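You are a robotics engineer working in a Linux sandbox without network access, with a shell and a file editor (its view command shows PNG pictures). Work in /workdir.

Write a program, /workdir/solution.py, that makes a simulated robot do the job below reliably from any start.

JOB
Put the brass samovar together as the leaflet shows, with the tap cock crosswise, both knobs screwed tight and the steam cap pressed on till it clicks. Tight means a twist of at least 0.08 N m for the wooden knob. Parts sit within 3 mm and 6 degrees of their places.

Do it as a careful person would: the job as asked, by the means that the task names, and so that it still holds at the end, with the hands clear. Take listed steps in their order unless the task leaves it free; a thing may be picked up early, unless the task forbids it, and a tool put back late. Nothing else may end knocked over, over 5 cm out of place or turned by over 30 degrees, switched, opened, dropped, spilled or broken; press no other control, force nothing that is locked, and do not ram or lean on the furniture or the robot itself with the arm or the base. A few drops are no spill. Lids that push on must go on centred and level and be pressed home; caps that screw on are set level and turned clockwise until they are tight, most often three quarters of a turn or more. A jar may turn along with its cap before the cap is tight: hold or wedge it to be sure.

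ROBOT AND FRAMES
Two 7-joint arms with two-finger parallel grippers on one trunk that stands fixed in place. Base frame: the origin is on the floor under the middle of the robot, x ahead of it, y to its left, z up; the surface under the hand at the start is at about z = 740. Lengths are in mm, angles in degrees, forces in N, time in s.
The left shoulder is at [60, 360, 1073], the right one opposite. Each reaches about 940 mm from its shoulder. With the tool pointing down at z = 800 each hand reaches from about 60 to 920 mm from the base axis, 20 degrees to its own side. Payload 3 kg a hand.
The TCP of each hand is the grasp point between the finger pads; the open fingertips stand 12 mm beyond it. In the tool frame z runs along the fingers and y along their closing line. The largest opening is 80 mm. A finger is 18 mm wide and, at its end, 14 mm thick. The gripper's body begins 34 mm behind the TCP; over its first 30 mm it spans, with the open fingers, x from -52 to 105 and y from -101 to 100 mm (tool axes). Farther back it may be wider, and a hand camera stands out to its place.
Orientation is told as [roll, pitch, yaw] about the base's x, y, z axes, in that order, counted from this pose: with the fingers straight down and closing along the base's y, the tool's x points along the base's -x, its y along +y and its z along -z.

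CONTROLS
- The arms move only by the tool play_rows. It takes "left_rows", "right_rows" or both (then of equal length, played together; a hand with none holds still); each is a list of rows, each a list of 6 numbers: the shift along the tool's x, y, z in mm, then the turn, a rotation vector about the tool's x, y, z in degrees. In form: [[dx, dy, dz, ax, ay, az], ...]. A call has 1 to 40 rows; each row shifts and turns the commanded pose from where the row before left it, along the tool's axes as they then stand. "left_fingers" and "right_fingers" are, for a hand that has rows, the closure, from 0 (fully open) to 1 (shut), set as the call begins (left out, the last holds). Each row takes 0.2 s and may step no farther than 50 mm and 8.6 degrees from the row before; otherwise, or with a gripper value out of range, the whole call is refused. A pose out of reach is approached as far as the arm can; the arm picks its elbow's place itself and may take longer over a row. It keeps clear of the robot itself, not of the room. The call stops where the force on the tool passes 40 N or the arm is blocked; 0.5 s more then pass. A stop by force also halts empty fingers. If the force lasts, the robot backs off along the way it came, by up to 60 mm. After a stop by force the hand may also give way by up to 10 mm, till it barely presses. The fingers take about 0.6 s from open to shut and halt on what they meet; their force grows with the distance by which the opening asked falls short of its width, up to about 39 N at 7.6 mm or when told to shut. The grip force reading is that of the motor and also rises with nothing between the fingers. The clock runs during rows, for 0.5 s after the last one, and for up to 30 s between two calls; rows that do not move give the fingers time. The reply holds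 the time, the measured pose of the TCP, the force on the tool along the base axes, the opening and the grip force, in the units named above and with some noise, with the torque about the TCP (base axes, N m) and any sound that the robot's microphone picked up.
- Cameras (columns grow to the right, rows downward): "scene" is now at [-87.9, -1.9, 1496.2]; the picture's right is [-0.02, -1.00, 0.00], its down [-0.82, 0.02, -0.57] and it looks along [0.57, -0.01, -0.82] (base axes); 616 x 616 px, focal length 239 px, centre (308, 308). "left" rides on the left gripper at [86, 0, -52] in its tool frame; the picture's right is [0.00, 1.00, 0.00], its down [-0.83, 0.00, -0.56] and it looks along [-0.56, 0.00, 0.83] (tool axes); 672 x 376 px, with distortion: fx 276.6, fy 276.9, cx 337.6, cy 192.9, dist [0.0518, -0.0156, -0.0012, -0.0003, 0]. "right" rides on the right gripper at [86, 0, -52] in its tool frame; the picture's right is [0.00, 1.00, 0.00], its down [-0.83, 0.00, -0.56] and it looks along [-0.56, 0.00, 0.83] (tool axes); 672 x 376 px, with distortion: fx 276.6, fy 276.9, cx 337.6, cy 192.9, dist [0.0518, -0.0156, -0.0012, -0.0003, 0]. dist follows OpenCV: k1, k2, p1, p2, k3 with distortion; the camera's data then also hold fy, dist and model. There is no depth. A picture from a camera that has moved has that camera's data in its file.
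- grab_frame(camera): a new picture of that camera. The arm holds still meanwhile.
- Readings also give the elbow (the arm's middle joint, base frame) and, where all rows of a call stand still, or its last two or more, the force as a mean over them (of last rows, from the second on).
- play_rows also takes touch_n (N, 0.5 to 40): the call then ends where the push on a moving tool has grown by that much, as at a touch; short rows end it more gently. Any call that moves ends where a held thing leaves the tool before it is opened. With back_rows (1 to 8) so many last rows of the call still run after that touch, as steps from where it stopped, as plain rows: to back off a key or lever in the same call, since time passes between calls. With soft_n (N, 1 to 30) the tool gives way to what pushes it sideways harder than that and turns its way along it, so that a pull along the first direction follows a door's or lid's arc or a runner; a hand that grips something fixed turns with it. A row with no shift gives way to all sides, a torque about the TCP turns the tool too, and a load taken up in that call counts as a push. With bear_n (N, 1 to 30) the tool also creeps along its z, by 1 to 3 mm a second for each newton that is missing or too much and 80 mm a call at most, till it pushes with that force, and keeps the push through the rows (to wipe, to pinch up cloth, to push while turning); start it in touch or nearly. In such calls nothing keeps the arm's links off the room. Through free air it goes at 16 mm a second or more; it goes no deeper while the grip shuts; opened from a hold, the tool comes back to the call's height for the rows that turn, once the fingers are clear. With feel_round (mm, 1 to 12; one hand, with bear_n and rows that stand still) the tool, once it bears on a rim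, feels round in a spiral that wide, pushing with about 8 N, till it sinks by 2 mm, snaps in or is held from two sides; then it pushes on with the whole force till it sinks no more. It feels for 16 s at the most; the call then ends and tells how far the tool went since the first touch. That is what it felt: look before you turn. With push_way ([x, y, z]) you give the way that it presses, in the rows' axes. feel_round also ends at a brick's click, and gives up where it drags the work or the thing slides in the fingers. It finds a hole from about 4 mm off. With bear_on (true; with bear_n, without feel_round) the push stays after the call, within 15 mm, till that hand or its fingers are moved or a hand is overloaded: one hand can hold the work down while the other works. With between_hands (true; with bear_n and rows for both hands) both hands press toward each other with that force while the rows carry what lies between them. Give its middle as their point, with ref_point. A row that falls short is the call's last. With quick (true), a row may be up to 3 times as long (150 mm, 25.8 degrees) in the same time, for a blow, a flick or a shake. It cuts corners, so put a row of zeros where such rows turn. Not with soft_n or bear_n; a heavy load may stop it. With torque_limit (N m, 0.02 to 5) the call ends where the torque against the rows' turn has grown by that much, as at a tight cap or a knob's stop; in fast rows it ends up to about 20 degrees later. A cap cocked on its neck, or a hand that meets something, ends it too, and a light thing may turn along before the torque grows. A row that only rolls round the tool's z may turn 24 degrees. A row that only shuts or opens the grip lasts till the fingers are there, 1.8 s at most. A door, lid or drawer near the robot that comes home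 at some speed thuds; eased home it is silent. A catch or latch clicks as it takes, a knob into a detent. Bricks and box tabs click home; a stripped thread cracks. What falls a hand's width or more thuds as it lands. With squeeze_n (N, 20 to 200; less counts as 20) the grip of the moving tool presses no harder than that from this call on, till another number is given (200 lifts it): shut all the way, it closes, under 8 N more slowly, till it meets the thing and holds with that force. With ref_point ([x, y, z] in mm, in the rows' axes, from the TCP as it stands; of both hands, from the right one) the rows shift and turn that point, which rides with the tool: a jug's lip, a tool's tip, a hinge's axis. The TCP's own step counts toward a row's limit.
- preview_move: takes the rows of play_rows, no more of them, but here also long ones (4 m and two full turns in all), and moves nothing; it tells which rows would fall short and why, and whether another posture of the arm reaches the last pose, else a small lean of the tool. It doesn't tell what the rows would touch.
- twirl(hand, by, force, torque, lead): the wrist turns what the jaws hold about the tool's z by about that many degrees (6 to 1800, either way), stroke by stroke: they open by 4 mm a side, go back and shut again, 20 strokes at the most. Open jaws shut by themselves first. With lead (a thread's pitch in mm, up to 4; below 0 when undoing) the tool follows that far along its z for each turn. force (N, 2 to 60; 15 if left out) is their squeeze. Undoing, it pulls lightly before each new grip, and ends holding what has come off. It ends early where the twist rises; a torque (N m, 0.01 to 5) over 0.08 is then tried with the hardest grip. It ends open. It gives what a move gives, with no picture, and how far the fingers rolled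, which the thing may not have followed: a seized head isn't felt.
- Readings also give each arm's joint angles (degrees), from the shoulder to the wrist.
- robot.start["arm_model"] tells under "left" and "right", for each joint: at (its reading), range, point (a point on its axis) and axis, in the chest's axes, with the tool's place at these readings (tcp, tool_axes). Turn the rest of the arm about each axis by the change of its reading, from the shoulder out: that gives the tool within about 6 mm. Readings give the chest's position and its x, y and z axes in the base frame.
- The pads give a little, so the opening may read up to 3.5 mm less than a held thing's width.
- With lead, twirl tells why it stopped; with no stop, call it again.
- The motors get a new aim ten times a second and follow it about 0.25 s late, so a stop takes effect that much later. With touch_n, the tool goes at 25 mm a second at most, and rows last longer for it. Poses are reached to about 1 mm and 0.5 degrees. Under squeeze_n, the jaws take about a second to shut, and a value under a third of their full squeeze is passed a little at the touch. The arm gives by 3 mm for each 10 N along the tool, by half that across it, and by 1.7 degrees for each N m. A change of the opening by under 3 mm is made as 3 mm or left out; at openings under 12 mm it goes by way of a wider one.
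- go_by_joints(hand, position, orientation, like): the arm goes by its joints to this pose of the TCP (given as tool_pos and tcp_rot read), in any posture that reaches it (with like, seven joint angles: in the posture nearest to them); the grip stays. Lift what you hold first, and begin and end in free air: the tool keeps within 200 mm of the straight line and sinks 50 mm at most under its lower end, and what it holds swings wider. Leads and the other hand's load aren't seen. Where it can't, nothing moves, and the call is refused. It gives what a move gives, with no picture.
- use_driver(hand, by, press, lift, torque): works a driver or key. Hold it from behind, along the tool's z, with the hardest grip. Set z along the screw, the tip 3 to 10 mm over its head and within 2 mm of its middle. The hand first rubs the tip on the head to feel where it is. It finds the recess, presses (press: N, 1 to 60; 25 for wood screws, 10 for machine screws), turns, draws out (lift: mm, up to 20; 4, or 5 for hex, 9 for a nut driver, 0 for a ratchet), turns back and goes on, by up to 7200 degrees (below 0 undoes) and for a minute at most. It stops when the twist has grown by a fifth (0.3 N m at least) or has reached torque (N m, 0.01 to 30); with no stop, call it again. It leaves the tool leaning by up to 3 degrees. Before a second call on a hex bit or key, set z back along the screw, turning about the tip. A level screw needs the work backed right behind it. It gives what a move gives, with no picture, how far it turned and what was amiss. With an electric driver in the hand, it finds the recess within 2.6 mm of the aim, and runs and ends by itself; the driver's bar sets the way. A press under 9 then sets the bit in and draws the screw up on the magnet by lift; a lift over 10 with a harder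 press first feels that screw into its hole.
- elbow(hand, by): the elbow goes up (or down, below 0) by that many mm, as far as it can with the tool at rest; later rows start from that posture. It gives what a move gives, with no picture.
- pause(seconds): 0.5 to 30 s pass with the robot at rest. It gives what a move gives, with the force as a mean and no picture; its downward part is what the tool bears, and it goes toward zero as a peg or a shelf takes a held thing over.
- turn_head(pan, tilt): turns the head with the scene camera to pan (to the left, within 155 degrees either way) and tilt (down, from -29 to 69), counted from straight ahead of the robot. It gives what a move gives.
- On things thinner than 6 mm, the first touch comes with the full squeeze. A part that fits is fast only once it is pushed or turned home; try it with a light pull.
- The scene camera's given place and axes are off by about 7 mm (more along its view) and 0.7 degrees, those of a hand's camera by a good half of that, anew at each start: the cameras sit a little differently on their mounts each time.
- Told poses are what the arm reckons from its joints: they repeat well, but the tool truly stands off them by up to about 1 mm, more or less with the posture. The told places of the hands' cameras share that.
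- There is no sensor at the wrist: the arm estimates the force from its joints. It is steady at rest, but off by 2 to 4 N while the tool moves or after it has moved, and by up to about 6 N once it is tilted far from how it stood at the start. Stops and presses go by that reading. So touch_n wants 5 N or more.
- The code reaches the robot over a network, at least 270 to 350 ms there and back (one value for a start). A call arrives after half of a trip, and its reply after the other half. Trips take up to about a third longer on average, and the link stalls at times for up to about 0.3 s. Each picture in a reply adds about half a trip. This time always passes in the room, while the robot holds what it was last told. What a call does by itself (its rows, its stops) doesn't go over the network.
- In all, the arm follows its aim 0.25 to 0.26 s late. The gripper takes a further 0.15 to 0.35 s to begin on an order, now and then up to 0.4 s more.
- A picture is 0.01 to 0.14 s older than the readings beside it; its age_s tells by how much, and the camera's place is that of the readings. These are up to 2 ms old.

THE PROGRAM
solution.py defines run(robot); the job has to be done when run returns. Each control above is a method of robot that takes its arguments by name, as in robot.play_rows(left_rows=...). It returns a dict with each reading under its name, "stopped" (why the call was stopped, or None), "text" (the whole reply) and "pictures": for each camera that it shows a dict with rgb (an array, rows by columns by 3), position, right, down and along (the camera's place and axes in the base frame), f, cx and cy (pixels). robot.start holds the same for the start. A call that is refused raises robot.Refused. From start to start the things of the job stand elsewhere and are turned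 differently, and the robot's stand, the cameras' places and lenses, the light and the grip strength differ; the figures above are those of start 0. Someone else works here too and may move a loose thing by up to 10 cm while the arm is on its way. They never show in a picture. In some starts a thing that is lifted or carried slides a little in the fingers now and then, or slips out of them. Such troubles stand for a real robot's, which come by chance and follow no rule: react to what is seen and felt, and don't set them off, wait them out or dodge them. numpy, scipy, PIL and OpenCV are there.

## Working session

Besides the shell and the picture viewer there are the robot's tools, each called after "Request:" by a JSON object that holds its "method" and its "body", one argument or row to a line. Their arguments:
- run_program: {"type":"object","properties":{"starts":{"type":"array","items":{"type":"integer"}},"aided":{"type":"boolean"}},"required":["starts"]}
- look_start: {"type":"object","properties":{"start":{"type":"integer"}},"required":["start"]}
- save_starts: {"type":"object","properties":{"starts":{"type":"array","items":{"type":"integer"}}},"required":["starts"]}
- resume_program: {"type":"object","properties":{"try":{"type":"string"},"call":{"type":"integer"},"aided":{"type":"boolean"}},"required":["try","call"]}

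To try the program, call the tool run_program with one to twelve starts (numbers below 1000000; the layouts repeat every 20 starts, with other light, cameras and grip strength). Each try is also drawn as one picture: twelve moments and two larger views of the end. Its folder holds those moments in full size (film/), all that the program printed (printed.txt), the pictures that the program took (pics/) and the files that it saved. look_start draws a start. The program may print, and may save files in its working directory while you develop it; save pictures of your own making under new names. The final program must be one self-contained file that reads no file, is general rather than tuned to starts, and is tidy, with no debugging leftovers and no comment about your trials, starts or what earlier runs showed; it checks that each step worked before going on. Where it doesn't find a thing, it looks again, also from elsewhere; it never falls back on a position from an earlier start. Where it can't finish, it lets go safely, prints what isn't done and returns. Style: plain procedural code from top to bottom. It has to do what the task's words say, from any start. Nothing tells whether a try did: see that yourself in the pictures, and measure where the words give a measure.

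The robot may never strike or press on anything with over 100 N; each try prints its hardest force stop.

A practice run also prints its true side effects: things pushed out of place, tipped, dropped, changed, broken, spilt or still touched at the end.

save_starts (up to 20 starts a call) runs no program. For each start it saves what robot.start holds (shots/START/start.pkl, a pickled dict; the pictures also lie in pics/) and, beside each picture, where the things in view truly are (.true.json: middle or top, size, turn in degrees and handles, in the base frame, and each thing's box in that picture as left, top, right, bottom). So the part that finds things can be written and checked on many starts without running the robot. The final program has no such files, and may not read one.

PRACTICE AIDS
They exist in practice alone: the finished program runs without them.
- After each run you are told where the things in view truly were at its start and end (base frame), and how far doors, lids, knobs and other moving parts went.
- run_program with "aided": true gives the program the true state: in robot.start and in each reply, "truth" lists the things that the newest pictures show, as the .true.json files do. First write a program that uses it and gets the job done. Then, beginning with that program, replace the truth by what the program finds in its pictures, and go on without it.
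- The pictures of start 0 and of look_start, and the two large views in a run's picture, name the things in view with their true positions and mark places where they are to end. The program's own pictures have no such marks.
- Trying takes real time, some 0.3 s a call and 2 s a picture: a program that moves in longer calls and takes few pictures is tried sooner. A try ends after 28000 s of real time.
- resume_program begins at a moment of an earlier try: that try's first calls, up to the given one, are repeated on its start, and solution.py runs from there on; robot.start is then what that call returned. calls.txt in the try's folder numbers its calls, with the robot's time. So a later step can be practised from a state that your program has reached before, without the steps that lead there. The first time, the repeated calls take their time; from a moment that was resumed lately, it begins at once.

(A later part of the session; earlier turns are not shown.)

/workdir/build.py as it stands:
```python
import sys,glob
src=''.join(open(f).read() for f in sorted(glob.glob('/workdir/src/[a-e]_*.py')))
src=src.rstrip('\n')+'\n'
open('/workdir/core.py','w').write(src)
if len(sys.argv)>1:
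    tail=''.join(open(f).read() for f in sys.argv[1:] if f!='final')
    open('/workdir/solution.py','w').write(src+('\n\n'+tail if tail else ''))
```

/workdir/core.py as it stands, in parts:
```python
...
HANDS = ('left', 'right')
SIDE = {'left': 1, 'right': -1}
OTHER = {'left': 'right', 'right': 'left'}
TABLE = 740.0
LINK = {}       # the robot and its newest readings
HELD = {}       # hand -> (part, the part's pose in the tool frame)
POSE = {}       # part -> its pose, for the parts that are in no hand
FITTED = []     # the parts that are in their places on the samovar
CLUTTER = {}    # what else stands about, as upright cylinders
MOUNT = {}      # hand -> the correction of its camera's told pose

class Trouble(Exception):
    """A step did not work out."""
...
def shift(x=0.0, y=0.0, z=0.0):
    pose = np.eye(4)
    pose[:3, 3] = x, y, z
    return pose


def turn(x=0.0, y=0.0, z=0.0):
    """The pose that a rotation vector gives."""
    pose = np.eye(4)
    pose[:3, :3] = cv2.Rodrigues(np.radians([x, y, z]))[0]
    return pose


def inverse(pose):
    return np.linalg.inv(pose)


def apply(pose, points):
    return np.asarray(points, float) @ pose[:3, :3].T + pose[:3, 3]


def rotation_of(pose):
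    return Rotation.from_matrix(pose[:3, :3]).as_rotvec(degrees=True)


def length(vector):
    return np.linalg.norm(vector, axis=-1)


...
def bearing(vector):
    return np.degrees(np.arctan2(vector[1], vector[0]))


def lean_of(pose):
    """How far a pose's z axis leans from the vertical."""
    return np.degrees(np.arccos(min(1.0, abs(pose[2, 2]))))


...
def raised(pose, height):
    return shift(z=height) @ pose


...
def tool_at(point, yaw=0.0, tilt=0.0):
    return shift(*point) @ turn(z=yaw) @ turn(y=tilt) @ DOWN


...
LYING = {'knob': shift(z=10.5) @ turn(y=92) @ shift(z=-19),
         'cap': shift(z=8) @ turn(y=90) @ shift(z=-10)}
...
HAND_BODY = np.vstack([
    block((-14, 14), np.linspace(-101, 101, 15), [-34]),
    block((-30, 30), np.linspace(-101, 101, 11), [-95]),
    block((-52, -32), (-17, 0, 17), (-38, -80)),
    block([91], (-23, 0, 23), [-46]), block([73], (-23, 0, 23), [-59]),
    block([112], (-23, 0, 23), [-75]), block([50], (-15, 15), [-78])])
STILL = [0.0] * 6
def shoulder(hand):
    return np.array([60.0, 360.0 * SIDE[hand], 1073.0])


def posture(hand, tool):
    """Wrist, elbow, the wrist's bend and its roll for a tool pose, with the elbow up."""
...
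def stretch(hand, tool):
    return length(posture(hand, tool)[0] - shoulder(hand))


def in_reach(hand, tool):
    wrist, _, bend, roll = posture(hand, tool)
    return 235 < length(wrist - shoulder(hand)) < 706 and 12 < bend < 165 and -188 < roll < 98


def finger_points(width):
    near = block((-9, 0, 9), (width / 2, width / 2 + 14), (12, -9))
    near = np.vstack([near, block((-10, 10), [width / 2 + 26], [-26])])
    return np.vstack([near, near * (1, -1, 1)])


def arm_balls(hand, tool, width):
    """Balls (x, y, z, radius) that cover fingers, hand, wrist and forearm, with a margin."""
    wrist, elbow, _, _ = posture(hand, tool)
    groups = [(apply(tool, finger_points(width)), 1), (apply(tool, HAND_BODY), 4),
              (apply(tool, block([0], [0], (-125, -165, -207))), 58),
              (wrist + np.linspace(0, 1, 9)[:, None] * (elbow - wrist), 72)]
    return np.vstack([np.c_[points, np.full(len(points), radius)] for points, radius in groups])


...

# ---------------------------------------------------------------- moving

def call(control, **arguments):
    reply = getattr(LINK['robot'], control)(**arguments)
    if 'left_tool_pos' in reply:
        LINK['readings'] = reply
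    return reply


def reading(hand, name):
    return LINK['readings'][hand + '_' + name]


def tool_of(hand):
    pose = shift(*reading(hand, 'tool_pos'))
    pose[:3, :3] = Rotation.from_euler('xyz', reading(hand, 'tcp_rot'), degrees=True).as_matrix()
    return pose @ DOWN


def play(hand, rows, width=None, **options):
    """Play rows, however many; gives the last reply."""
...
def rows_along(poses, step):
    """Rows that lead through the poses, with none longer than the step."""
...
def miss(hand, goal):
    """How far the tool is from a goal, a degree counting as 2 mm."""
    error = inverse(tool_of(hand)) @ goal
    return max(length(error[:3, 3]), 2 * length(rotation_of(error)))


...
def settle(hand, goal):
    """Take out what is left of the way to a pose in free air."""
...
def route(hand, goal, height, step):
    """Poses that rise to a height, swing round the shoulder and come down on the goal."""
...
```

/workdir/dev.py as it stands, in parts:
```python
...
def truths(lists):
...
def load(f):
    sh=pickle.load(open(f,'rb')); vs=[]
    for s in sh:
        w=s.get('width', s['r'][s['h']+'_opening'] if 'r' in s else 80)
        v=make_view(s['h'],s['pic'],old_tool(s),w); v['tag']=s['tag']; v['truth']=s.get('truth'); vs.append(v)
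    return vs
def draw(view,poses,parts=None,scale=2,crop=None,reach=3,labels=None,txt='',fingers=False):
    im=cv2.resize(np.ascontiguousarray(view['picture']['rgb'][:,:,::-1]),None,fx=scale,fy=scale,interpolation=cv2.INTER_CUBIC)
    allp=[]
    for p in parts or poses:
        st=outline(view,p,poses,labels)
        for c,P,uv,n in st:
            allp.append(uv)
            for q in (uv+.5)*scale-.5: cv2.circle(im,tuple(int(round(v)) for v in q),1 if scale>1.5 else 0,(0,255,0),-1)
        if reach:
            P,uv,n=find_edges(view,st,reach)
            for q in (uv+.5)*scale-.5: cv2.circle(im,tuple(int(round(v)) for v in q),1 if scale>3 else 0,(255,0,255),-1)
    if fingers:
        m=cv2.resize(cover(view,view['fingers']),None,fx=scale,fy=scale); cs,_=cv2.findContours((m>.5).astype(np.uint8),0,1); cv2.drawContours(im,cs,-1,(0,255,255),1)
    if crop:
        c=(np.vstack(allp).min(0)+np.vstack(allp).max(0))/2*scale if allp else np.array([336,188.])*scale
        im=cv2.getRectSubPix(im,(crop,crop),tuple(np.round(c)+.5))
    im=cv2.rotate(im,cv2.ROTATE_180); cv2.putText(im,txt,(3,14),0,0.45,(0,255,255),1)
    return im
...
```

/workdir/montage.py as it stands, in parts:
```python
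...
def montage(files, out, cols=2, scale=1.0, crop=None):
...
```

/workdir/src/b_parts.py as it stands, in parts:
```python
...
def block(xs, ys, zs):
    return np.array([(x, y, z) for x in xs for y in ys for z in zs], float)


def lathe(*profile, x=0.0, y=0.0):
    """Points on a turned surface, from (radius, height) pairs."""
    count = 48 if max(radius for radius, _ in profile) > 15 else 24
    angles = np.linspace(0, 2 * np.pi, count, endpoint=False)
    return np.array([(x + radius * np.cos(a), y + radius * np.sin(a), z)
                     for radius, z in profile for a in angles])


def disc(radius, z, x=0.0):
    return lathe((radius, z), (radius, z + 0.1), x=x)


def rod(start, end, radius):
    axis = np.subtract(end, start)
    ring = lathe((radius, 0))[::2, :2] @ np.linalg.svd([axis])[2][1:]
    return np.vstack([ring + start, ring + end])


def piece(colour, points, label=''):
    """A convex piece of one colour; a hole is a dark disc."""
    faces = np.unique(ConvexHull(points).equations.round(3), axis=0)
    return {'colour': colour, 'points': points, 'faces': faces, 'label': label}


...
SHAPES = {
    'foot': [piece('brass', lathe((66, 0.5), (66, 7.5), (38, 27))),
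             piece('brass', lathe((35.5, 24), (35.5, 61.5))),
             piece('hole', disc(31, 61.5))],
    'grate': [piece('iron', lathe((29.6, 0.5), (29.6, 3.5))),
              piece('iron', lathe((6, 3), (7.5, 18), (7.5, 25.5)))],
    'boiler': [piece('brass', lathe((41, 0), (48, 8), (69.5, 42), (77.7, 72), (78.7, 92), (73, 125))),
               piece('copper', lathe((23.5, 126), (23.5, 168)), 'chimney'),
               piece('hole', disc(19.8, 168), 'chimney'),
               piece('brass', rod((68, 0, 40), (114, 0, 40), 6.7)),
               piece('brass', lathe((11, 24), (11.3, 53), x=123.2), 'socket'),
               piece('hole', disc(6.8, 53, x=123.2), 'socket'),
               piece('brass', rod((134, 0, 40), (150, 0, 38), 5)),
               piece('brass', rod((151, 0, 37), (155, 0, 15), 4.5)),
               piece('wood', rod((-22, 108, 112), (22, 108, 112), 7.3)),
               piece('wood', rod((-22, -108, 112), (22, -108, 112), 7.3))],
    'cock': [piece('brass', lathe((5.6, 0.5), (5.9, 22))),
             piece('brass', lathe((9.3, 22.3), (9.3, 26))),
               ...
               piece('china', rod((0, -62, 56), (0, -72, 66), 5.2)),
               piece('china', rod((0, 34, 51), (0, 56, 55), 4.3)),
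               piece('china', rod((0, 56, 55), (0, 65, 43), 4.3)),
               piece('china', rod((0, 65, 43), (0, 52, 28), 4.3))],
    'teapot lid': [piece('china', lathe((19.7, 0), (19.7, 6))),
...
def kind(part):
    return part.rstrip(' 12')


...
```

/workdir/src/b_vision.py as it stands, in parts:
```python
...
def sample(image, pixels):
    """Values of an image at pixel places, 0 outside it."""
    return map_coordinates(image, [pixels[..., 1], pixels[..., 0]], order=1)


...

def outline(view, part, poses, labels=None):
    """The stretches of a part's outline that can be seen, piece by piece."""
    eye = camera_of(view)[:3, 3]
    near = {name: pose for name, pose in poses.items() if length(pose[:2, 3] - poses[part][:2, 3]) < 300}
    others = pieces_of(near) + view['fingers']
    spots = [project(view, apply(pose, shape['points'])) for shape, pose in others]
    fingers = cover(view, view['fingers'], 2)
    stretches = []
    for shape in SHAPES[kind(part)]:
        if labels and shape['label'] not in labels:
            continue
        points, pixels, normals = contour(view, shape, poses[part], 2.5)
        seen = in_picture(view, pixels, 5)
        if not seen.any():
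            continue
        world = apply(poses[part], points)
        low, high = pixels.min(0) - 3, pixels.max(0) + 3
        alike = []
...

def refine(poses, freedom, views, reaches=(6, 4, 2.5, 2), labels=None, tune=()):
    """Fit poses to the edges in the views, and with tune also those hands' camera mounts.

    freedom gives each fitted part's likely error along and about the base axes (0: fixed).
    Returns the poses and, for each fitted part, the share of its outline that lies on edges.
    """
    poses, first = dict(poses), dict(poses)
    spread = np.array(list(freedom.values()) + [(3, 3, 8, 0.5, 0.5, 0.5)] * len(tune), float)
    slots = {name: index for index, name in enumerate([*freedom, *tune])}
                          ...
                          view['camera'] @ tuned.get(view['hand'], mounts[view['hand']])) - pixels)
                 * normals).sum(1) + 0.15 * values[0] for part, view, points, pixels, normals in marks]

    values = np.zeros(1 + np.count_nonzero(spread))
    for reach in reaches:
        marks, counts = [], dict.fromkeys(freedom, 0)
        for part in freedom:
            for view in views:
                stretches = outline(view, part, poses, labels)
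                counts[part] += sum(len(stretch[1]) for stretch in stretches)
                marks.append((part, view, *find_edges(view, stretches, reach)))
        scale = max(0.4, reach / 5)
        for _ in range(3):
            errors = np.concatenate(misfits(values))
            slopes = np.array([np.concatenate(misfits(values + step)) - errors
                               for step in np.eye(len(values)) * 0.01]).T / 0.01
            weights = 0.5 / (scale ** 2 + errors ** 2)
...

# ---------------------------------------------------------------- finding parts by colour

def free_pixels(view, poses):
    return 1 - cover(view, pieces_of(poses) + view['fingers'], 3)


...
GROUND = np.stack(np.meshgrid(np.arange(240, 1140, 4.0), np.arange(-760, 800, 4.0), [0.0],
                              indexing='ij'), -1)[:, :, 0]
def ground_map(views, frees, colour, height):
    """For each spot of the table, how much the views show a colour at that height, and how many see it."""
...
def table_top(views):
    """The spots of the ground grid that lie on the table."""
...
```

View /workdir/start0/pics/000_scene.png

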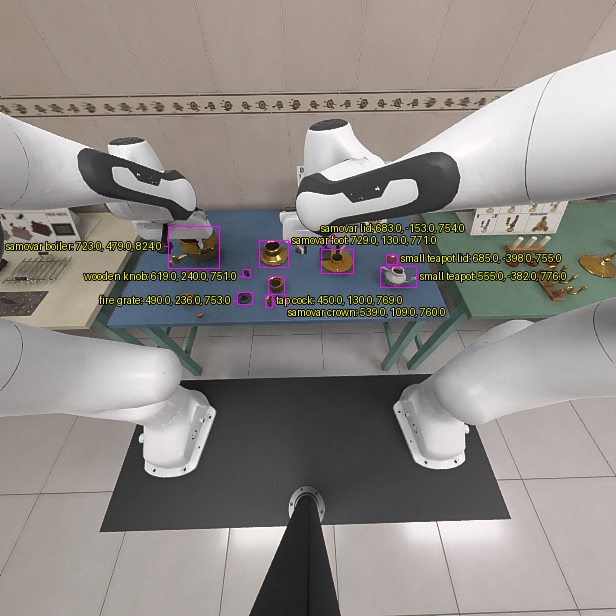

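```bash
cd /workdir && ls runs runs/012_start100 && cat montage.py && cat e7.py | head -80 && cat t3.py
```

```text
runs:
002_start1
003_start1
004_start4
005_start4
006_start24
007_start24
008_start24
009_start24
010_start24
011_start24
012_start100
012_start101
012_start102
012_start103
012_start104
012_start105
012_start106
012_start107
012_start108
012_start109
012_start110
012_start111

runs/012_start100:
cal.pkl
calls.txt
film
film.png
pics
printed.txt
shots.pkl
solution.py
import sys, cv2, numpy as np
def montage(files, out, cols=2, scale=1.0, crop=None):
    ims=[]
    for f in files:
        im=cv2.imread(f) if isinstance(f,str) else f
        if crop: im=im[crop[1]:crop[3],crop[0]:crop[2]]
        if scale!=1: im=cv2.resize(im,None,fx=scale,fy=scale,interpolation=cv2.INTER_CUBIC if scale>1 else cv2.INTER_AREA)
        ims.append(im)
    h=max(i.shape[0] for i in ims); w=max(i.shape[1] for i in ims)
    rows=(len(ims)+cols-1)//cols
    M=np.zeros((rows*h,cols*w,3),np.uint8)
    for k,i in enumerate(ims):
        M[(k//cols)*h:(k//cols)*h+i.shape[0],(k%cols)*w:(k%cols)*w+i.shape[1]]=i
    cv2.imwrite(out,M)
if __name__=='__main__':
    import argparse
    a=argparse.ArgumentParser(); a.add_argument('files',nargs='+'); a.add_argument('-o',default='/tmp/m.png'); a.add_argument('-c',type=int,default=2); a.add_argument('-s',type=float,default=1); a.add_argument('--crop',type=int,nargs=4)
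    a=a.parse_args(); montage(a.files,a.o,a.c,a.s,a.crop)
def handover(A,B,off,H,sg):
    RA=yawR(90*sg,-45); RB=yawR(-90*sg,-45); a=-RB[:,2]
    go(A,H,RA,rest=2); show(A,'A at H')
    T=H+3*RA[:,2]+off*a
    go(B,T+a*120,RB,w=40); go(B,T+a*50,rest=2); pass
    go(B,T+a*20,step=10); go(B,T,step=5,rest=2,touch_n=8); show(B,'B at'); show(A,'A'); extra(); 
    grip(B,0); show(B,'B shut'); show(A,'A'); grip(A,40); show(B,'A open'); 
    go(B,T+a*60,step=10); 
    go(A,H+RA[:,2]*-120); go(A,[400,-380*sg,1080],yawR(0))

def lidpose():
    t=truth('samovar lid')[0]; return np.array(t['centre'][:2]+[0.]),t['yaw']
def still(h,txt):
    play(h,[[0.]*6]*2); show(h,txt)
def run(robot):
    init(robot)
    L,Rt='left','right'
    F,yaw=lidpose(); print(F,yaw)
    K=np.array([532-15.5,-284,753.5])
    via(Rt,K+Z*40,yawR(0),1050,34); go(Rt,K,step=10,rest=2); grip(Rt,0); go(Rt,K+Z*300,step=25)
    handover(Rt,L,31,np.array([430,-50,1070.]),1)
    T=F+59*U(yaw)
    go(L,T+Z*1050,yawR(0)); go(L,T+Z*975,rest=2); 
    go(L,T+Z*955,step=2,touch_n=6); show(L,'knob down'); 
    play(L,[[0.]*6]*8,bear_n=6); show(L,'bear'); still(L,'after'); still(L,'after'); tr('knob')
    for k in range(8):
        r=note(robot.twirl(hand=L,by=360,force=15,torque=0.12,lead=1.0)); show(L,'twirl'); extra(); tr('knob','ar lid'); print(r['clock'])
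        if r['fingers rolled']<355: break
    still(L,'after')
    shot(L,'twirl'); tr('boiler')
    CMD.clear()
    go(L,T+Z*1050); show(L,'up'); CMD.clear(); go(L,[450,250,1050],yawR(-60))
    P=np.array([497.5,248,753.])-U(-60)*(11.5+3)
    go(L,P+Z*40,w=30); go(L,P,step=10,rest=2); grip(L,0); show(L,'cap'); go(L,P+Z*300,step=25)
    handover(L,Rt,23.5,np.array([430,50,1070.]),-1); tr('cap')
    go(Rt,F+Z*1080,yawR(60)); shot(Rt,'lid'); F,yaw=lidpose()
    T=F+58*U(yaw+90)
    go(Rt,T+Z*1050,yawR(yaw+270-360 if yaw>0 else yaw+270)); go(Rt,T+Z*965,rest=2); 
    go(Rt,T+Z*935,step=2,touch_n=6); show(Rt,'cap down'); 
    for n in (10,20,28):
        r=play(Rt,[[0.]*6]*8,bear_n=n); show(Rt,'bear %d'%n); extra(); tr('cap','ar lid','boiler'); still(Rt,'after')
        if 'snap' in r['text']: break
    still(Rt,'after'); tr('ar lid')
    play(Rt,[[0,0,-1,0,0,0]]+[[0.]*6]*2); show(Rt,'1 up'); tr('ar lid')
    grip(Rt,24); show(Rt,'opened'); tr('ar lid'); CMD.clear(); go(Rt,T+Z*1030); show(Rt,'up'); shot(Rt,'end'); tr('cap','ar lid','boiler')
    CMD.clear()
    for name,p,yw,w,zs,zd in [('crown',[634.3,-168.6,770],-10,80,1010,960),('teapot',[492.8,-455.9,815],28,70,1080,1020),('tlid',[717.4,-494.9,766],0,35,1100,1040)]:
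        p=np.array(p,float)
        via(Rt,p+Z*40,yawR(yw),1120,w); go(Rt,p,step=10,rest=2); grip(Rt,0); show(Rt,name)
        via(Rt,F+Z*zs,yawR(yw),zs+10); go(Rt,F+Z*zs,rest=2)
        go(Rt,F+Z*zd,step=3,touch_n=6); show(Rt,name+' down'); tr('crown','teapot'); grip(Rt,w); CMD.clear(); go(Rt,F+Z*1140); shot(Rt,name); tr('crown','teapot','boiler')
    dump('shots',S['shots'])
from dev import *
# per-piece residual shape fit
FREE={'boiler':(5,5,0,0,0,5),'teapot':(5,5,0,0,0,5),'lid':(5,5,0,0,0,5),'cock':(3,3,0,0,0,8),'knob':(3,3,0,0,0,8),'cap':(3,3,0,0,0,8)}
rows={}
def gather(vs,G):
    for p in G:
        k=kind(p); near=[v for v in vs if length(camera_of(v)[:3,3]-G[p][:3,3])<(480 if k in('boiler','teapot') else 330) and in_picture(v,project(v,G[p][:3,3]),10)]
        if len(near)<2: continue
        G2,sh=refine(G,{p:FREE.get(k,(3,3,0,0,0,0))},near,(4,2.5,2))
        for i,shape in enumerate(SHAPES[k]):
            lab=shape['label']; shape['label']='#'
            for v in near:
                P,uv,n=find_edges(v,outline(v,p,G2,['#']),4)
                if not len(P): continue
                f=lambda Q:((project(v,apply(G2[p],Q))-uv)*n).sum(1)
                e=f(P); c=shape['points'].mean(0); zz=np.ptp(shape['points'][:,2])
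                rad=(P-c)*(1,1,0); rad/=np.maximum(length(rad),1e-3)[:,None]
                w=((P[:,2]-shape['points'][:,2].min())/zz)[:,None] if zz>1 else np.ones((len(P),1))
                J=[f(P+d*.1)-e for d in (np.array([1.,0,0]),np.array([0,1.,0]),(1-w)*[0,0,1.],w*[0,0,1.],(1-w)*rad,w*rad)]
                rows.setdefault((k,i),[]).append(np.c_[np.array(J).T/.1,e])
            shape['label']=lab
for s in range(100,112):
    vs=load(f'runs/012_start{s}/shots.pkl'); G=truths(v['truth'] for v in vs)
    m,kn=pickle.load(open(f'runs/012_start{s}/cal.pkl','rb')); MOUNT.update(m); gather(vs,G)
vs=load('runs/004_start4/shots.pkl'); G=truths(v['truth'] for v in load('runs/012_start104/shots.pkl')); MOUNT.clear()
G,sh=refine(G,{p:(5,5,0,0,0,0) for p in ['lid','foot','crown','teapot lid','grate']},vs,(12,8,5,3,2),tune=HANDS); print(*[np.r_[MOUNT[h][:3,3],rotation_of(MOUNT[h])] for h in HANDS])
pickle.dump((dict(MOUNT),G),open('runs/004_start4/cal.pkl','wb')); gather(vs,G)
print('dx dy dzlow dztop drlow drtop')
for (k,i),r in sorted(rows.items()):
    r=np.vstack(r); J,e=r[:,:6],r[:,6]; x=np.zeros(6)
    for it in range(10):
        w=1/(.25+(e+J@x)**2); x=-np.linalg.solve(J.T*w@J+np.eye(6)*len(e)*.01,J.T*w@e)
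    print(k,i,SHAPES[k][i]['colour'],len(e),x,'med %.2f -> %.2f'%(np.median(abs(e)),np.median(abs(e+J@x))))
```

```bash
cd /workdir && python3 build.py && cat > t4.py <<'EOF'
from dev import *
ims=[]
for s in range(100,112):
    vs=load(f'runs/012_start{s}/shots.pkl'); m,kn=pickle.load(open(f'runs/012_start{s}/cal.pkl','rb')); MOUNT.update(m); sv=vs[:8]
    frees=[free_pixels(v,kn) for v in sv]
    share,w=ground_map(sv,frees,'table',0); top=table_top(sv)
    seen=share*(w+.2)
    im=np.zeros(share.shape+(3,),np.uint8)
    im[seen>0.6]=(160,90,30); im[(seen<=0.6)&(w>0.5)&top]=(0,0,255); im[(w<=0.5)&top]=(0,200,0); im[(seen<=0.6)&(w>0.5)&~top]=(70,70,70)
    for p,T in kn.items():
        cv2.circle(im,(int((T[1,3]+760)/4),int((T[0,3]-240)/4)),2,(0,255,255) if kind(p) in LYING else (255,255,255),-1)
    im=cv2.rotate(im,cv2.ROTATE_180); cv2.putText(im,str(s),(3,14),0,0.45,(0,255,255),1); ims.append(im)
montage(ims,'/tmp/m.png',3,1.2)
EOF
python3 t4.py
```

```text
(no output)
```

View /tmp/m.png

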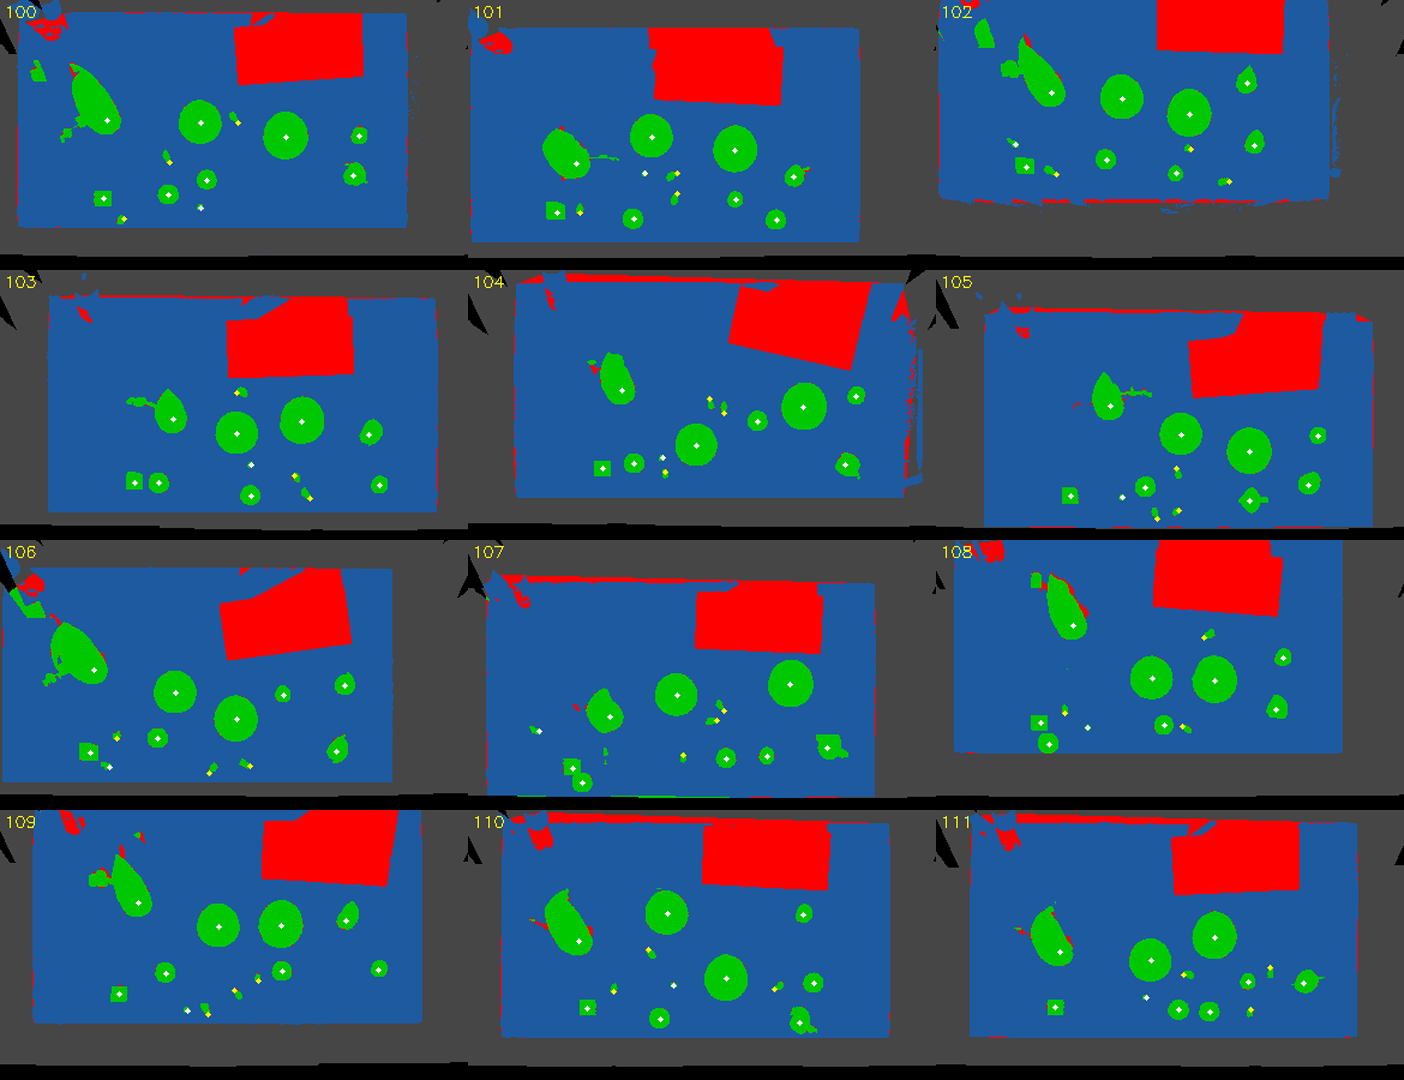

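```bash
cd /workdir && ls runs/012_start100/pics | head -50 | tr '\n' ' '; echo; head -5 runs/012_start100/calls.txt | cut -c1-250; grep -h -i -m6 -E "twirl|rolled" runs/010_start24/printed.txt runs/011_start24/printed.txt | cut -c1-400; grep -h -i -E "cap down|bear|snap" runs/011_start24/printed.txt | cut -c1-300; df -h /workdir | tail -1; cat runs/012_start100/pics/003_left.json 2>/dev/null | head -c 700
```

```text
000_left.json 000_left.png 000_right.json 000_right.png 000_scene.json 000_scene.png 004_left.json 004_left.png 006_left.json 006_left.png 009_left.json 009_left.png 011_left.json 011_left.png 015_right.json 015_right.png 018_right.json 018_right.png 020_right.json 020_right.png 023_right.json 023_right.png 028_left.json 028_left.png 031_left.json 031_left.png 033_left.json 033_left.png 036_left.json 036_left.png 042_right.json 042_right.png 044_right.json 044_right.png 047_right.json 047_right.png 049_right.json 049_right.png 
1 3.5 s play_rows
2 6.1 s play_rows
3 6.5 s grab_frame
4 9.0 s play_rows
5 9.3 s grab_frame
twirl [496.1, 35.1, 963.4] [-0.3, 0.2, -101.5] F [0.4, 1.0, 0.8] T [0.0, -0.03, -0.02] open 31.6 0.0
   TEXT ['fingers rolled: 180.0', 'strokes: 3']
twirl [497.6, 34.4, 961.8] [-0.3, -0.1, -180.0] F [0.8, 1.2, 0.0] T [-0.11, 0.1, 0.08] open 31.6 0.1
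   TEXT ['fingers rolled: 360.0', 'strokes: 3']
twirl [498.2, 35.6, 961.0] [-0.4, 0.2, 179.5] F [1.5, 1.3, 0.2] T [-0.09, 0.11, -0.02] open 31.6 0.1
   TEXT ['fingers rolled: 360.0', 'strokes: 4']
twirl [498.3, 36.3, 959.8] [-0.3, 0.7, 179.3] F [1.3, 0.8, 0.0] T [0.07, 0.1, -0.04] open 31.6 0.0
   TEXT ['fingers rolled: 360.0', 'strokes: 4']
bear [496.1, 34.9, 962.7] [0.4, 0.1, -0.1] F [-0.7, 1.7, 5.7] T [0.15, 0.12, 0.06] open 19.2 32.5
cap down [489.7, 27.2, 968.1] [-12.0, -30.1, 108.1] F [-0.2, -0.5, -1.4] T [0.28, -0.18, 0.24] open 0.0 24.6
bear 10 [490.1, 29.5, 967.8] [-12.3, -30.4, 108.3] F [-4.2, -2.5, 9.7] T [0.32, -0.33, 0.14] open 0.0 25.0
bear 20 [490.5, 31.5, 967.5] [-12.8, -30.5, 108.5] F [-7.5, -5.8, 20.0] T [0.57, -0.44, 0.14] open 0.0 24.6
bear 28 [490.1, 33.3, 967.5] [-13.1, -30.6, 108.8] F [-9.6, -6.7, 28.7] T [0.52, -0.54, 0.1] open 0.0 24.8
/dev/vda        252G  1.9G   80G   3% /
```

```bash
cd /workdir && python3 - <<'EOF'
import re
s=open('src/b_parts.py').read()
s=s.replace("lathe((66, 0.5), (66, 7.5), (38, 27))","lathe((65.6, 0.5), (65.6, 7.5), (38, 27))").replace("disc(31, 61.5)","disc(30.7, 60.8)")
s=s.replace("lathe((11, 24), (11.3, 53), x=123.2)","lathe((11, 25), (11, 53.3), x=122.5)").replace("disc(6.8, 53, x=123.2)","disc(6.5, 53.3, x=122.5)")
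s=s.replace("(-22, 108, 112), (22, 108, 112)","(-22, 108, 109), (22, 108, 109)").replace("(-22, -108, 112), (22, -108, 112)","(-22, -108, 109), (22, -108, 109)")
s=s.replace("piece('copper', lathe((23.5, 126), (23.5, 168)), 'chimney')","piece('copper', lathe((23.5, 126), (23.5, 168)))")
s=s.replace("x=-56.5","x=-56").replace("lathe((5.6, 0.5), (5.9, 22))","lathe((5.6, 1), (5.9, 22))")
s=s.replace("rod((0, 34, 51), (0, 56, 55), 4.3)","rod((0, 34, 52), (0, 56, 56), 4.3)").replace("rod((0, 56, 55), (0, 65, 43), 4.3)","rod((0, 56, 56), (0, 65, 44), 4.3)").replace("rod((0, 65, 43), (0, 52, 28), 4.3)","rod((0, 65, 44), (0, 52, 29), 4.3)")
s+='''

# For taking a part upright: the height of the TCP on it, and its width there.
GRIPS = {'foot': (50, 72), 'grate': (20, 14.6), 'boiler': (153, 47), 'cock': (46, 37), 'lid': (29, 55.6),
         'knob': (31, 19.2), 'cap': (20.5, 15), 'crown': (35, 58), 'teapot': (75, 47.6),
         'teapot lid': (26, 15)}

# In the leaflet's order: what a part goes on, its place there, how deep it goes in, what marks the spot.
SEATS = {'grate': ('foot', (0, 0, 46), 16, None),
         'boiler': ('foot', (0, 0, 54), 8, None),
         'cock': ('boiler', (122.5, 0, 32), 21, 'socket'),
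         'lid': ('boiler', (0, 0, 119), 45, 'chimney'),
         'knob 1': ('lid', (0, 58, 11), 11, 'stud 1'),
         'knob 2': ('lid', (0, -58, 11), 11, 'stud 2'),
         'cap': ('lid', (-56, 0, 11), 10, 'vent'),
         'crown': ('boiler', (0, 0, 142), 26, 'chimney'),
         'teapot': ('crown', (0, 0, 29), 11, None),
         'teapot lid': ('teapot', (0, 0, 66), 6, None)}
'''
open('src/b_parts.py','w').write(s)

s=open('src/a_base.py').read()
s=s.replace('''POSE = {}       # part -> its pose, for the parts that are in no hand
FITTED = []     # the parts that are in their places on the samovar
CLUTTER = {}    # what else stands about, as upright cylinders
''','''POSE = {}       # part -> the pose in which it rests, or rested last
FITTED = []     # the parts that are in their places on the samovar
ROOM = {}       # the table's top, what else stands on it, and the samovar's site
''')
open('src/a_base.py','w').write(s)

s=open('src/b_vision.py').read()
s=s.replace("def outline(view, part, poses, labels=None):","def outline(view, part, poses, label=None):").replace("if labels and shape['label'] not in labels:","if label and not shape['label'].startswith(label):")
s=s.replace("labels=None, tune=()","label=None, tune=()").replace("outline(view, part, poses, labels)","outline(view, part, poses, label)")
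s=s.replace('''# ---------------------------------------------------------------- finding parts by colour
''','''def contrast(part, poses, views, label):
    """How well the colours fall off across the outline of a part's labelled pieces."""
    falls = [sample(view['edges'][colour], pixels - 1.5 * normals)
             - sample(view['edges'][colour], pixels + 1.5 * normals)
             for view in views for colour, _, pixels, normals in outline(view, part, poses, label)]
    return np.clip(np.concatenate(falls + [np.zeros(8)]), -0.25, 0.25).mean()


# ---------------------------------------------------------------- finding parts by colour
''')
open('src/b_vision.py','w').write(s)

s=open('src/c_motion.py').read()
old=s[s.index("def arm_balls"):s.index("# ---------------------------------------------------------------- moving")]
new='''def balls_at(points, radius):
    """Balls as rows of x, y, z and radius."""
    points = np.reshape(points, (-1, 3))
    return np.c_[points, np.full(len(points), radius)]


def arm_balls(hand, tool):
    """Balls that cover hand, wrist and forearm, with a margin."""
    wrist, elbow, _, _ = posture(hand, tool)
    return np.vstack([balls_at(apply(tool, HAND_BODY), 4),
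                      balls_at(apply(tool, block([0], [0], (-125, -165, -207))), 58),
                      balls_at(wrist + np.linspace(0, 1, 9)[:, None] * (elbow - wrist), 72)])


def gap(balls, cylinders):
    """The least distance, up to 60 mm, between balls and upright cylinders (x, y, radius, top)."""
    low, high = (balls[:, :3] - balls[:, 3:]).min(0) - 60, (balls[:, :3] + balls[:, 3:]).max(0) + 60
    near = ((cylinders[:, :2] + cylinders[:, 2:3] > low[:2]) & (cylinders[:, :2] - cylinders[:, 2:3] < high[:2]))
    cylinders = cylinders[near.all(1) & (cylinders[:, 3] > low[2])]
    aside = np.hypot(balls[:, :1] - cylinders[:, 0], balls[:, 1:2] - cylinders[:, 1]) - cylinders[:, 2]
    above = balls[:, 2:3] - cylinders[:, 3]
    apart = np.where((aside > 0) & (above > 0), np.hypot(aside, above), np.maximum(aside, above))
    return (apart - balls[:, 3:]).min(initial=60)


'''
s=s.replace(old,new)
s=s.replace('''def finger_points(width):
    near = block((-9, 0, 9), (width / 2, width / 2 + 14), (12, -9))
    near = np.vstack([near, block((-10, 10), [width / 2 + 26], [-26])])
    return np.vstack([near, near * (1, -1, 1)])


''','')
s=s.replace('''def arm_balls(hand, tool):''','''def finger_balls(tool, width):
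    near = block((-9, 0, 9), (width / 2, width / 2 + 14), (12, -9))
    near = np.vstack([near, block((-10, 10), [width / 2 + 26], [-26])])
    return balls_at(apply(tool, np.vstack([near, near * (1, -1, 1)])), 1)


def arm_balls(hand, tool):''')
s=s.replace('''        LINK['readings'] = reply
''','''        LINK['readings'] = reply
        LINK['heard'] += str(reply.get('heard', ''))
''')
open('src/c_motion.py','w').write(s.rstrip('\n')+'\n')
EOF
cat > src/d_plan.py <<'EOF'


# ---------------------------------------------------------------- what is in the way

def standing(*without):
    """The poses of the parts that are in no hand."""
    return {part: pose for part, pose in POSE.items() if part not in without and part not in dict(HELD.values())}


def update(part, pose):
    """Note a part's pose; what is fitted on it goes along."""
    for other in FITTED:
        if SEATS[other][0] == part:
            update(other, pose @ inverse(POSE[part]) @ POSE[other])
    POSE[part] = pose


def points_of(part):
    return np.vstack([shape['points'] for shape in SHAPES[kind(part)]])


def middle_of(part, pose):
    return apply(pose, (0, 0, points_of(part)[:, 2].max() / 2))


def size_of(part, pose):
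    """How far a part reaches out sideways from its middle."""
    return length((apply(pose, points_of(part)) - middle_of(part, pose))[:, :2]).max()


def cylinders_of(part, pose):
    rows = []
    for shape in SHAPES[kind(part)]:
        points = apply(pose, shape['points'])
        (x, y), radius = cv2.minEnclosingCircle(points[:, :2].astype(np.float32))
        rows.append((x, y, radius, points[:, 2].max()))
    return np.array(rows)


def obstacles(*without):
    return np.vstack([ROOM['clutter']] + [cylinders_of(*item) for item in standing(*without).items()])


def map_clutter(views):
    """Cylinders for what else stands on the table. The wide thing is the leaflet, which leans back."""
    share, weight = ground_map(views, [free_pixels(view, POSE) for view in views], 'table', 0)
    covered = ((share * weight < 0.5) & (weight > 0.5) & ROOM['top']).astype(np.uint8)
    covered = cv2.morphologyEx(covered, cv2.MORPH_OPEN, np.ones((9, 9), np.uint8))
    _, labels, stats, _ = cv2.connectedComponentsWithStats(covered)
    leaning = np.minimum(5.7 * np.cumsum(covered, axis=0), 275)
    tops = TABLE + np.where(stats[labels, cv2.CC_STAT_WIDTH] > 60, leaning, 180)
    cylinders = np.dstack([GROUND[..., :2], np.full(tops.shape, 11), tops])
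    return cylinders[::4, ::4][covered[::4, ::4] > 0]


def inland(points):
    """How far points are from the table's edge."""
    cells = (np.reshape(points, (-1, 3))[:, :2] - GROUND[0, 0, :2]) / 4
    return 4 * sample(ROOM['inland'], cells[:, ::-1])


def clearance(hand, tool, cylinders):
    """The room round an arm and what it holds."""
    balls = [arm_balls(hand, tool), finger_balls(tool, reading(hand, 'opening') if hand in HELD else 80)]
    if hand in HELD:
        part, hold = HELD[hand]
        balls.append(balls_at(apply(tool @ hold, points_of(part)[::3]), 12))
    balls = np.vstack(balls)
    return min(gap(balls, cylinders), (balls[:, 2] - balls[:, 3]).min() - TABLE)


def travel(hand, goal, width=None):
    """Go to a pose through free air, no higher than it takes to clear everything."""
    cylinders, step = obstacles(), 30 if hand in HELD else 45
    for height in np.arange(max(tool_of(hand)[2, 3], goal[2, 3]), 1250, 20):
        poses = route(hand, goal, height, step)
        if all(clearance(hand, pose, cylinders) > 14 for pose in poses if pose[2, 3] > height - 2):
            break
    else:
        raise Trouble(f'there is no clear way for the {hand} hand')
    stopped = play(hand, rows_along(poses, step + 3) + [STILL] * 2, width)['stopped']
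    if stopped:
        raise Trouble(f'the {hand} hand was stopped on its way ({stopped})')
    sag = posture(hand, goal)[1][2] - reading(hand, 'elbow')[2]
    if sag > 30:
        call('elbow', hand=hand, by=float(sag))
    if miss(hand, goal) > 4:
        settle(hand, goal)


def park(hand):
    goal = tool_at((430, 520 * SIDE[hand], 1080))
    if miss(hand, goal) > 20:
        travel(hand, goal, None if hand in HELD else 80)


# ---------------------------------------------------------------- choosing grips and places

def lies(part):
    return kind(part) in LYING and lean_of(POSE[part]) > 45


def grips(part, final):
    """Ways to take a part, for fitting it (final) or just moving it: cost, tool pose on it, width."""
    name = kind(part)
    tilts = (0, -10, 10, -20, 20)
    if lies(part):
        frame = inverse(LYING[name])
        end, thin, middle, thick, long = {'knob': (-17, 13, -1.7, 20, 34), 'cap': (-13, 15, 1.6, 15, 23)}[name]
        if final:
            return [(0, frame @ tool_at((end, 0, 13.3)), thin)]
        return [(abs(tilt) / 2 + 12 * bool(yaw % 180),
                 frame @ tool_at((middle, 0, 13.3 + abs(tilt) / 8), yaw, tilt), long if yaw % 180 else thick)
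                for yaw in range(0, 360, 90) for tilt in tilts]
    height, width = GRIPS[name]
    yaws = {'cock': (0, 180), 'teapot': (-40, -20, 0, 20, 40, 140, 160, 180, 200, 220)}.get(name, range(0, 360, 15))
    if name == 'cock' and final:
        tilts = [-25]
    # The heavy tap is least likely to tip the boiler in the fingers if they close along it.
    return [(abs(tilt) / 2 + (name == 'boiler') * abs(yaw % 180 - 90) / 12,
             tool_at((0, 0, height), yaw, tilt), width) for yaw in yaws for tilt in tilts]


def opening_for(width):
    return min(80, width + 13)


def strain(hand, tool, width, cylinders, finger_cylinders):
    """What a tool pose costs in lack of room and reach; inf if the arm cannot take it."""
    if not (in_reach(hand, tool) and in_reach(hand, raised(tool, 55))):
        return np.inf
    room = min(gap(arm_balls(hand, tool), cylinders), gap(finger_balls(tool, width), finger_cylinders))
    reach, roll = stretch(hand, tool), posture(hand, tool)[3]
    if room < 2.5:
        return np.inf
    return max(0, 22 - room) + max(0, abs(roll) - 70) / 12 + max(0, reach - 650, 280 - reach) / 5


def plan(part, options, goals, hands=HANDS, support=None):
    """The cheapest way to take a part to one of the goals: hand, grip, width and goal, or None.

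    Each goal comes with a cost of its own; a goal of None stands for the other hand.
    """
    cylinders, beside = obstacles(part), obstacles(part, support)
    best, choice = np.inf, None
    for hand in hands:
        costs = [cost + strain(hand, POSE[part] @ grip, opening_for(width), cylinders, beside)
                 for cost, grip, width in options]
        for index in np.argsort(costs):
            _, grip, width = options[index]
            for extra, goal in goals:
                total = costs[index] + extra
                if total < best - 0.5 and goal is not None:
                    total += strain(hand, goal @ grip, opening_for(width), cylinders, beside)
                    total += length(rotation_of(inverse(POSE[part]) @ goal)) / 60
                if total < best - 0.5:
                    best, choice = total, (hand, grip, width, goal)
    return choice


def spins(part, seat):
    """The poses, each with a cost, in which a part may go on its seat."""
    if part == 'boiler':
        return [(abs(yaw), shift(*seat[:3, 3]) @ turn(z=bearing(ROOM['site'][:3, 0]) + yaw)) for yaw in (0, -12, 12)]
    yaws = {'lid': [0], 'teapot': [0], 'cock': (0, 180)}.get(part, range(0, 360, 15))
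    return [(0, seat @ turn(z=yaw)) for yaw in yaws]


def spare_places(part, hand, rest):
    """Free places for a part on the table where a hand works with ease, each with a cost."""
    spots = GROUND[::5, ::5].reshape(-1, 3)
    cylinders = np.vstack([obstacles(part), cylinders_of('boiler', ROOM['site']) + (0, 0, 75, 0)])
    size = size_of(part, rest)
    free = (length(spots[:, None, :2] - cylinders[:, :2]) - cylinders[:, 2]).min(1) - size
    away = spots - shoulder(hand)
    costs = (np.maximum(0, 100 - free) + np.maximum(0, np.abs(length(away[:, :2]) - 500) - 90)
             + length((spots - POSE[part][:3, 3])[:, :2]) / 15) / 3
    costs[(free < 20) | (inland(spots) < size + 55) | (np.abs(spots[:, 1]) > 470)] = np.inf
    places = []
    for _ in range(4):
        index = costs.argmin()
        yaws = (0, -30, 30, -60, 60) if kind(part) in ('knob', 'cap', 'cock') else range(0, 360, 30)
        places += [(costs[index], shift(*spots[index, :2], TABLE) @ turn(z=bearing(away[index]) + yaw) @ rest)
                   for yaw in yaws]
        costs[length(spots - spots[index]) < 70] = np.inf
    return places


def site_cost(site, slack):
    """What speaks against building the samovar on a site, and the parts that are too near it."""
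    spot = site[:3, 3]
    fixed = obstacles(*SEATS, 'foot')
    tower = cylinders_of('boiler', raised(site, 54))
    if (max(length((spot - shoulder(hand))[:2]) for hand in HANDS) > 690 + slack or inland(spot) < 90 - slack
            or gap(balls_at(spot, 90 - slack), np.vstack([fixed, cylinders_of('boiler', POSE['boiler'])])) < 0
            or gap(balls_at(spot + (0, 0, 170), 150 - slack), fixed) < 0):
        return np.inf, []
    at_tap = site @ tool_at((122.5, 0, 132), 180, -25)
    cost = sum(min(40, strain(hand, at_tap, 50, fixed, fixed)) for hand in HANDS) / 2
    crowding = []
    for part, pose in standing('foot', 'boiler', 'block', *FITTED).items():
        ball = balls_at(middle_of(part, pose), max(80, size_of(part, pose) + 15))
        room = gap(ball, tower) + 35 * (part == 'grate')
        cost += 100 if room < 0 else max(0, 40 - room) / 3
        crowding += [part] * bool(room < 0)
    return cost, crowding


def choose_site():
    """The best site that both arms reach, and the parts to be moved away from it."""
    here = POSE['foot'][:3, 3]
    spots = [here, *block(np.arange(440, 661, 20), np.arange(-120, 121, 20), [TABLE])]
    best = (np.inf, None, [])
    for spot in spots:
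        for tap in (180, 150, 210, 120, 240):
            site = shift(*spot[:2], TABLE) @ turn(z=tap)
            cost, crowding = site_cost(site, 12 if spot is here else 0)
            if cost == np.inf:
                break
            cost += abs(tap - 180) / 10 + (0 if spot is here else 70 + abs(spot[0] - 560) / 20 + abs(spot[1]) / 15)
            best = min(best, (cost, site, crowding), key=lambda option: option[0])
    if best[1] is None:
        raise Trouble('there is no room to build the samovar')
    return best[1:]


def meeting(giver, part, grip):
    """The part's pose for a handover: low over the table, where both arms have room."""
    cylinders, taker = obstacles(part), OTHER[giver]
    slope = tool_at((0, 0, 0), -90 * SIDE[giver], -45) @ inverse(grip)
    take = tool_at((0, 0, GRIPS[kind(part)][0]), 180)
    best = (np.inf, None)
    for spot in block(np.arange(400, 641, 40), np.arange(-200, 201, 40), np.arange(830, 1100, 40)):
        pose = shift(*spot) @ slope
        cost = (spot[2] - 830) / 8 + max(0, 120 - inland(spot)[0]) + abs(spot[1]) / 50
        cost += max(0, 130 - length((spot - ROOM['site'][:3, 3])[:2]))
        for hand, tool in ((giver, pose @ grip), (taker, pose @ take), (taker, pose @ take @ shift(z=-90))):
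            if cost < best[0]:
                cost += 2 * strain(hand, tool, 40, cylinders + (0, 0, 15, 15), cylinders + (0, 0, 15, 15))
        best = min(best, (cost, pose), key=lambda option: option[0])
    if best[1] is None:
        raise Trouble('there is no room for a handover')
    return best[1], take
EOF
python3 build.py && sed -i 's/labels=None,txt/label=None,txt/; s/outline(view,p,poses,labels)/outline(view,p,poses,label)/' dev.py && cat > t5.py <<'EOF'
# dry run of the planner
from dev import *
import core
rng=np.random.default_rng(int(sys.argv[3]) if len(sys.argv)>3 else 0)
def desc(c,p):
    h,g,w,goal=c; T=POSE[p]@g; s=f'{h[0]} t{lean_of(T):.0f} r{posture(h,T)[3]:.0f} g{gap(arm_balls(h,T),obstacles(p)):.0f}'
    if goal is not None: T=goal@g; s+=f'>r{posture(h,T)[3]:.0f} g{gap(arm_balls(h,T),obstacles(p)):.0f}'
    return s
def rest_of(p): return LYING[kind(p)] if lies(p) else np.eye(4)
def aside(p):
    for h in sorted(HANDS,key=lambda h:abs(length((POSE[p][:3,3]-shoulder(h))[:2])-500)):
        c=plan(p,grips(p,False),spare_places(p,h,rest_of(p)),[h])
        if c: out.append(f'[{p} aside {desc(c,p)} {c[3][:2,3].round()}]'); update(p,c[3]); return True
    out.append(f'[{p} STUCK]')
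for s in range(int(sys.argv[1]),int(sys.argv[2])):
    vs=load(f'runs/012_start{s}/shots.pkl'); m,kn=pickle.load(open(f'runs/012_start{s}/cal.pkl','rb')); MOUNT.update(m); sv=vs[:8]
    G=truths(v['truth'] for v in vs); POSE.clear(); POSE.update(kn); FITTED.clear()
    for p in ('boiler','teapot','lid'): POSE[p]=G[p]; POSE[p][2,3]=TABLE
    ROOM['top']=table_top(sv); ROOM['inland']=distance_transform_edt(ROOM['top']); ROOM['clutter']=map_clutter(sv)
    t=time.time(); out=[]
    ROOM['site'],crowd=choose_site(); S=ROOM['site']; out.append(f"site {S[:2,3].round()} tap {bearing(S[:3,0]):.0f} {time.time()-t:.1f}s")
    for p in crowd: aside(p)
    if length(S[:2,3]-POSE['foot'][:2,3])>1:
        c=plan('foot',grips('foot',True),spins('foot',S)); out.append('foot '+(desc(c,'foot') if c else 'NONE')); update('foot',S)
    for p,(sup,off,e,l) in SEATS.items():
        seat=POSE[sup]@shift(*off)
        if p=='teapot': seat[:3,:3]=POSE['boiler'][:3,:3]
        for k in range(2):
            c=plan(p,grips(p,True),[(0,None)] if lies(p) else spins(p,seat),support=sup)
            if c or not aside(p): break
        if not c: out.append(p+' NONE'); POSE[p]=seat; FITTED.append(p); continue
        out.append(p+' '+desc(c,p))
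        if c[3] is None: H,take=meeting(c[0],p,c[1]); out.append(f'H{H[:3,3].round()}')
        POSE[p]=seat if c[3] is None else c[3]; FITTED.append(p)
    print(s,f'{time.time()-t:.0f}s',' | '.join(out))
EOF
python3 t5.py 100 104
```

```text
100 4s site [ 500. -120.] tap 180 1.5s | foot l t0 r19 g59>r47 g60 | grate r t0 r-66 g26>r-61 g34 | boiler l t0 r-19 g60>r92 g60 | cock l t25 r-138 g27>r97 g12 | lid r t10 r-7 g20>r76 g7 | knob 1 l t0 r68 g54 | H[640. 200. 867.] | knob 2 l t0 r33 g47 | H[640. 200. 867.] | [cap aside l t20 r45 g14>r27 g57 [474. 292.]] | cap r t0 r6 g60 | H[640. 206. 868.] | crown l t0 r-32 g28>r-13 g39 | teapot r t0 r70 g22>r-111 g60 | teapot lid r t0 r-4 g60>r59 g50
101 4s site [440. -60.] tap -150 1.9s | [teapot lid aside r t0 r33 g37>r0 g33 [ 660. -420.]] | foot l t0 r16 g36>r33 g56 | grate r t0 r60 g53>r68 g34 | boiler l t0 r-8 g60>r-12 g60 | [cock aside l t0 r92 g60>r60 g60 [560. 260.]] | [cock aside l t0 r60 g60>r30 g60 [560. 260.]] | cock NONE | lid r t10 r-18 g31>r19 g7 | [knob 1 aside l t0 r-79 g26>r60 g60 [546. 273.]] | knob 1 l t0 r-31 g60 | H[640. 200. 867.] | [knob 2 aside l t0 r-34 g27>r-120 g60 [585. 148.]] | knob 2 l t0 r61 g59 | H[640. 200. 867.] | [cap aside l t10 r-15 g16>r0 g31 [470. 360.]] | [cap aside l t10 r0 g31>r0 g31 [470. 360.]] | cap NONE | crown r t10 r-30 g9>r-31 g36 | teapot r t0 r34 g47>r48 g60 | teapot lid r t0 r0 g60>r68 g50
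102 3s site [560. 100.] tap 120 0.7s | [teapot lid aside r t0 r36 g52>r0 g26 [ 560. -400.]] | foot l t10 r-2 g52>r-28 g60 | grate l t0 r28 g23>r12 g34 | boiler l t10 r-28 g60>r69 g60 | cock l t25 r-142 g54>r-88 g12 | lid r t0 r61 g50>r-32 g10 | knob 1 r t0 r-79 g8 | H[ 640. -200.  947.] | knob 2 l t0 r55 g22 | H[ 640. -200.  867.] | cap r t0 r-52 g25 | H[ 640. -194.  908.] | crown r t10 r28 g22>r66 g36 | teapot r t0 r-48 g60>r-37 g60 | teapot lid r t0 r0 g60>r43 g50
103 4s site [440. 120.] tap 120 1.8s | foot l t0 r33 g34>r2 g34 | grate r t0 r30 g20>r22 g34 | boiler l t0 r-3 g60>r62 g60 | [cock STUCK] | cock NONE | lid r t0 r-69 g60>r52 g10 | [knob 1 aside l t0 r19 g15>r60 g60 [623. 389.]] | knob 1 l t0 r-31 g60 | H[ 640. -160.  827.] | [knob 2 aside r t10 r-8 g23>r0 g27 [ 541. -264.]] | knob 2 r t0 r0 g27 | H[ 640. -200.  827.] | cap l t0 r-86 g28 | H[ 640. -166.  828.] | crown r t0 r-30 g29>r-8 g39 | teapot r t0 r74 g60>r-88 g60 | teapot lid r t10 r-9 g60>r60 g47
```

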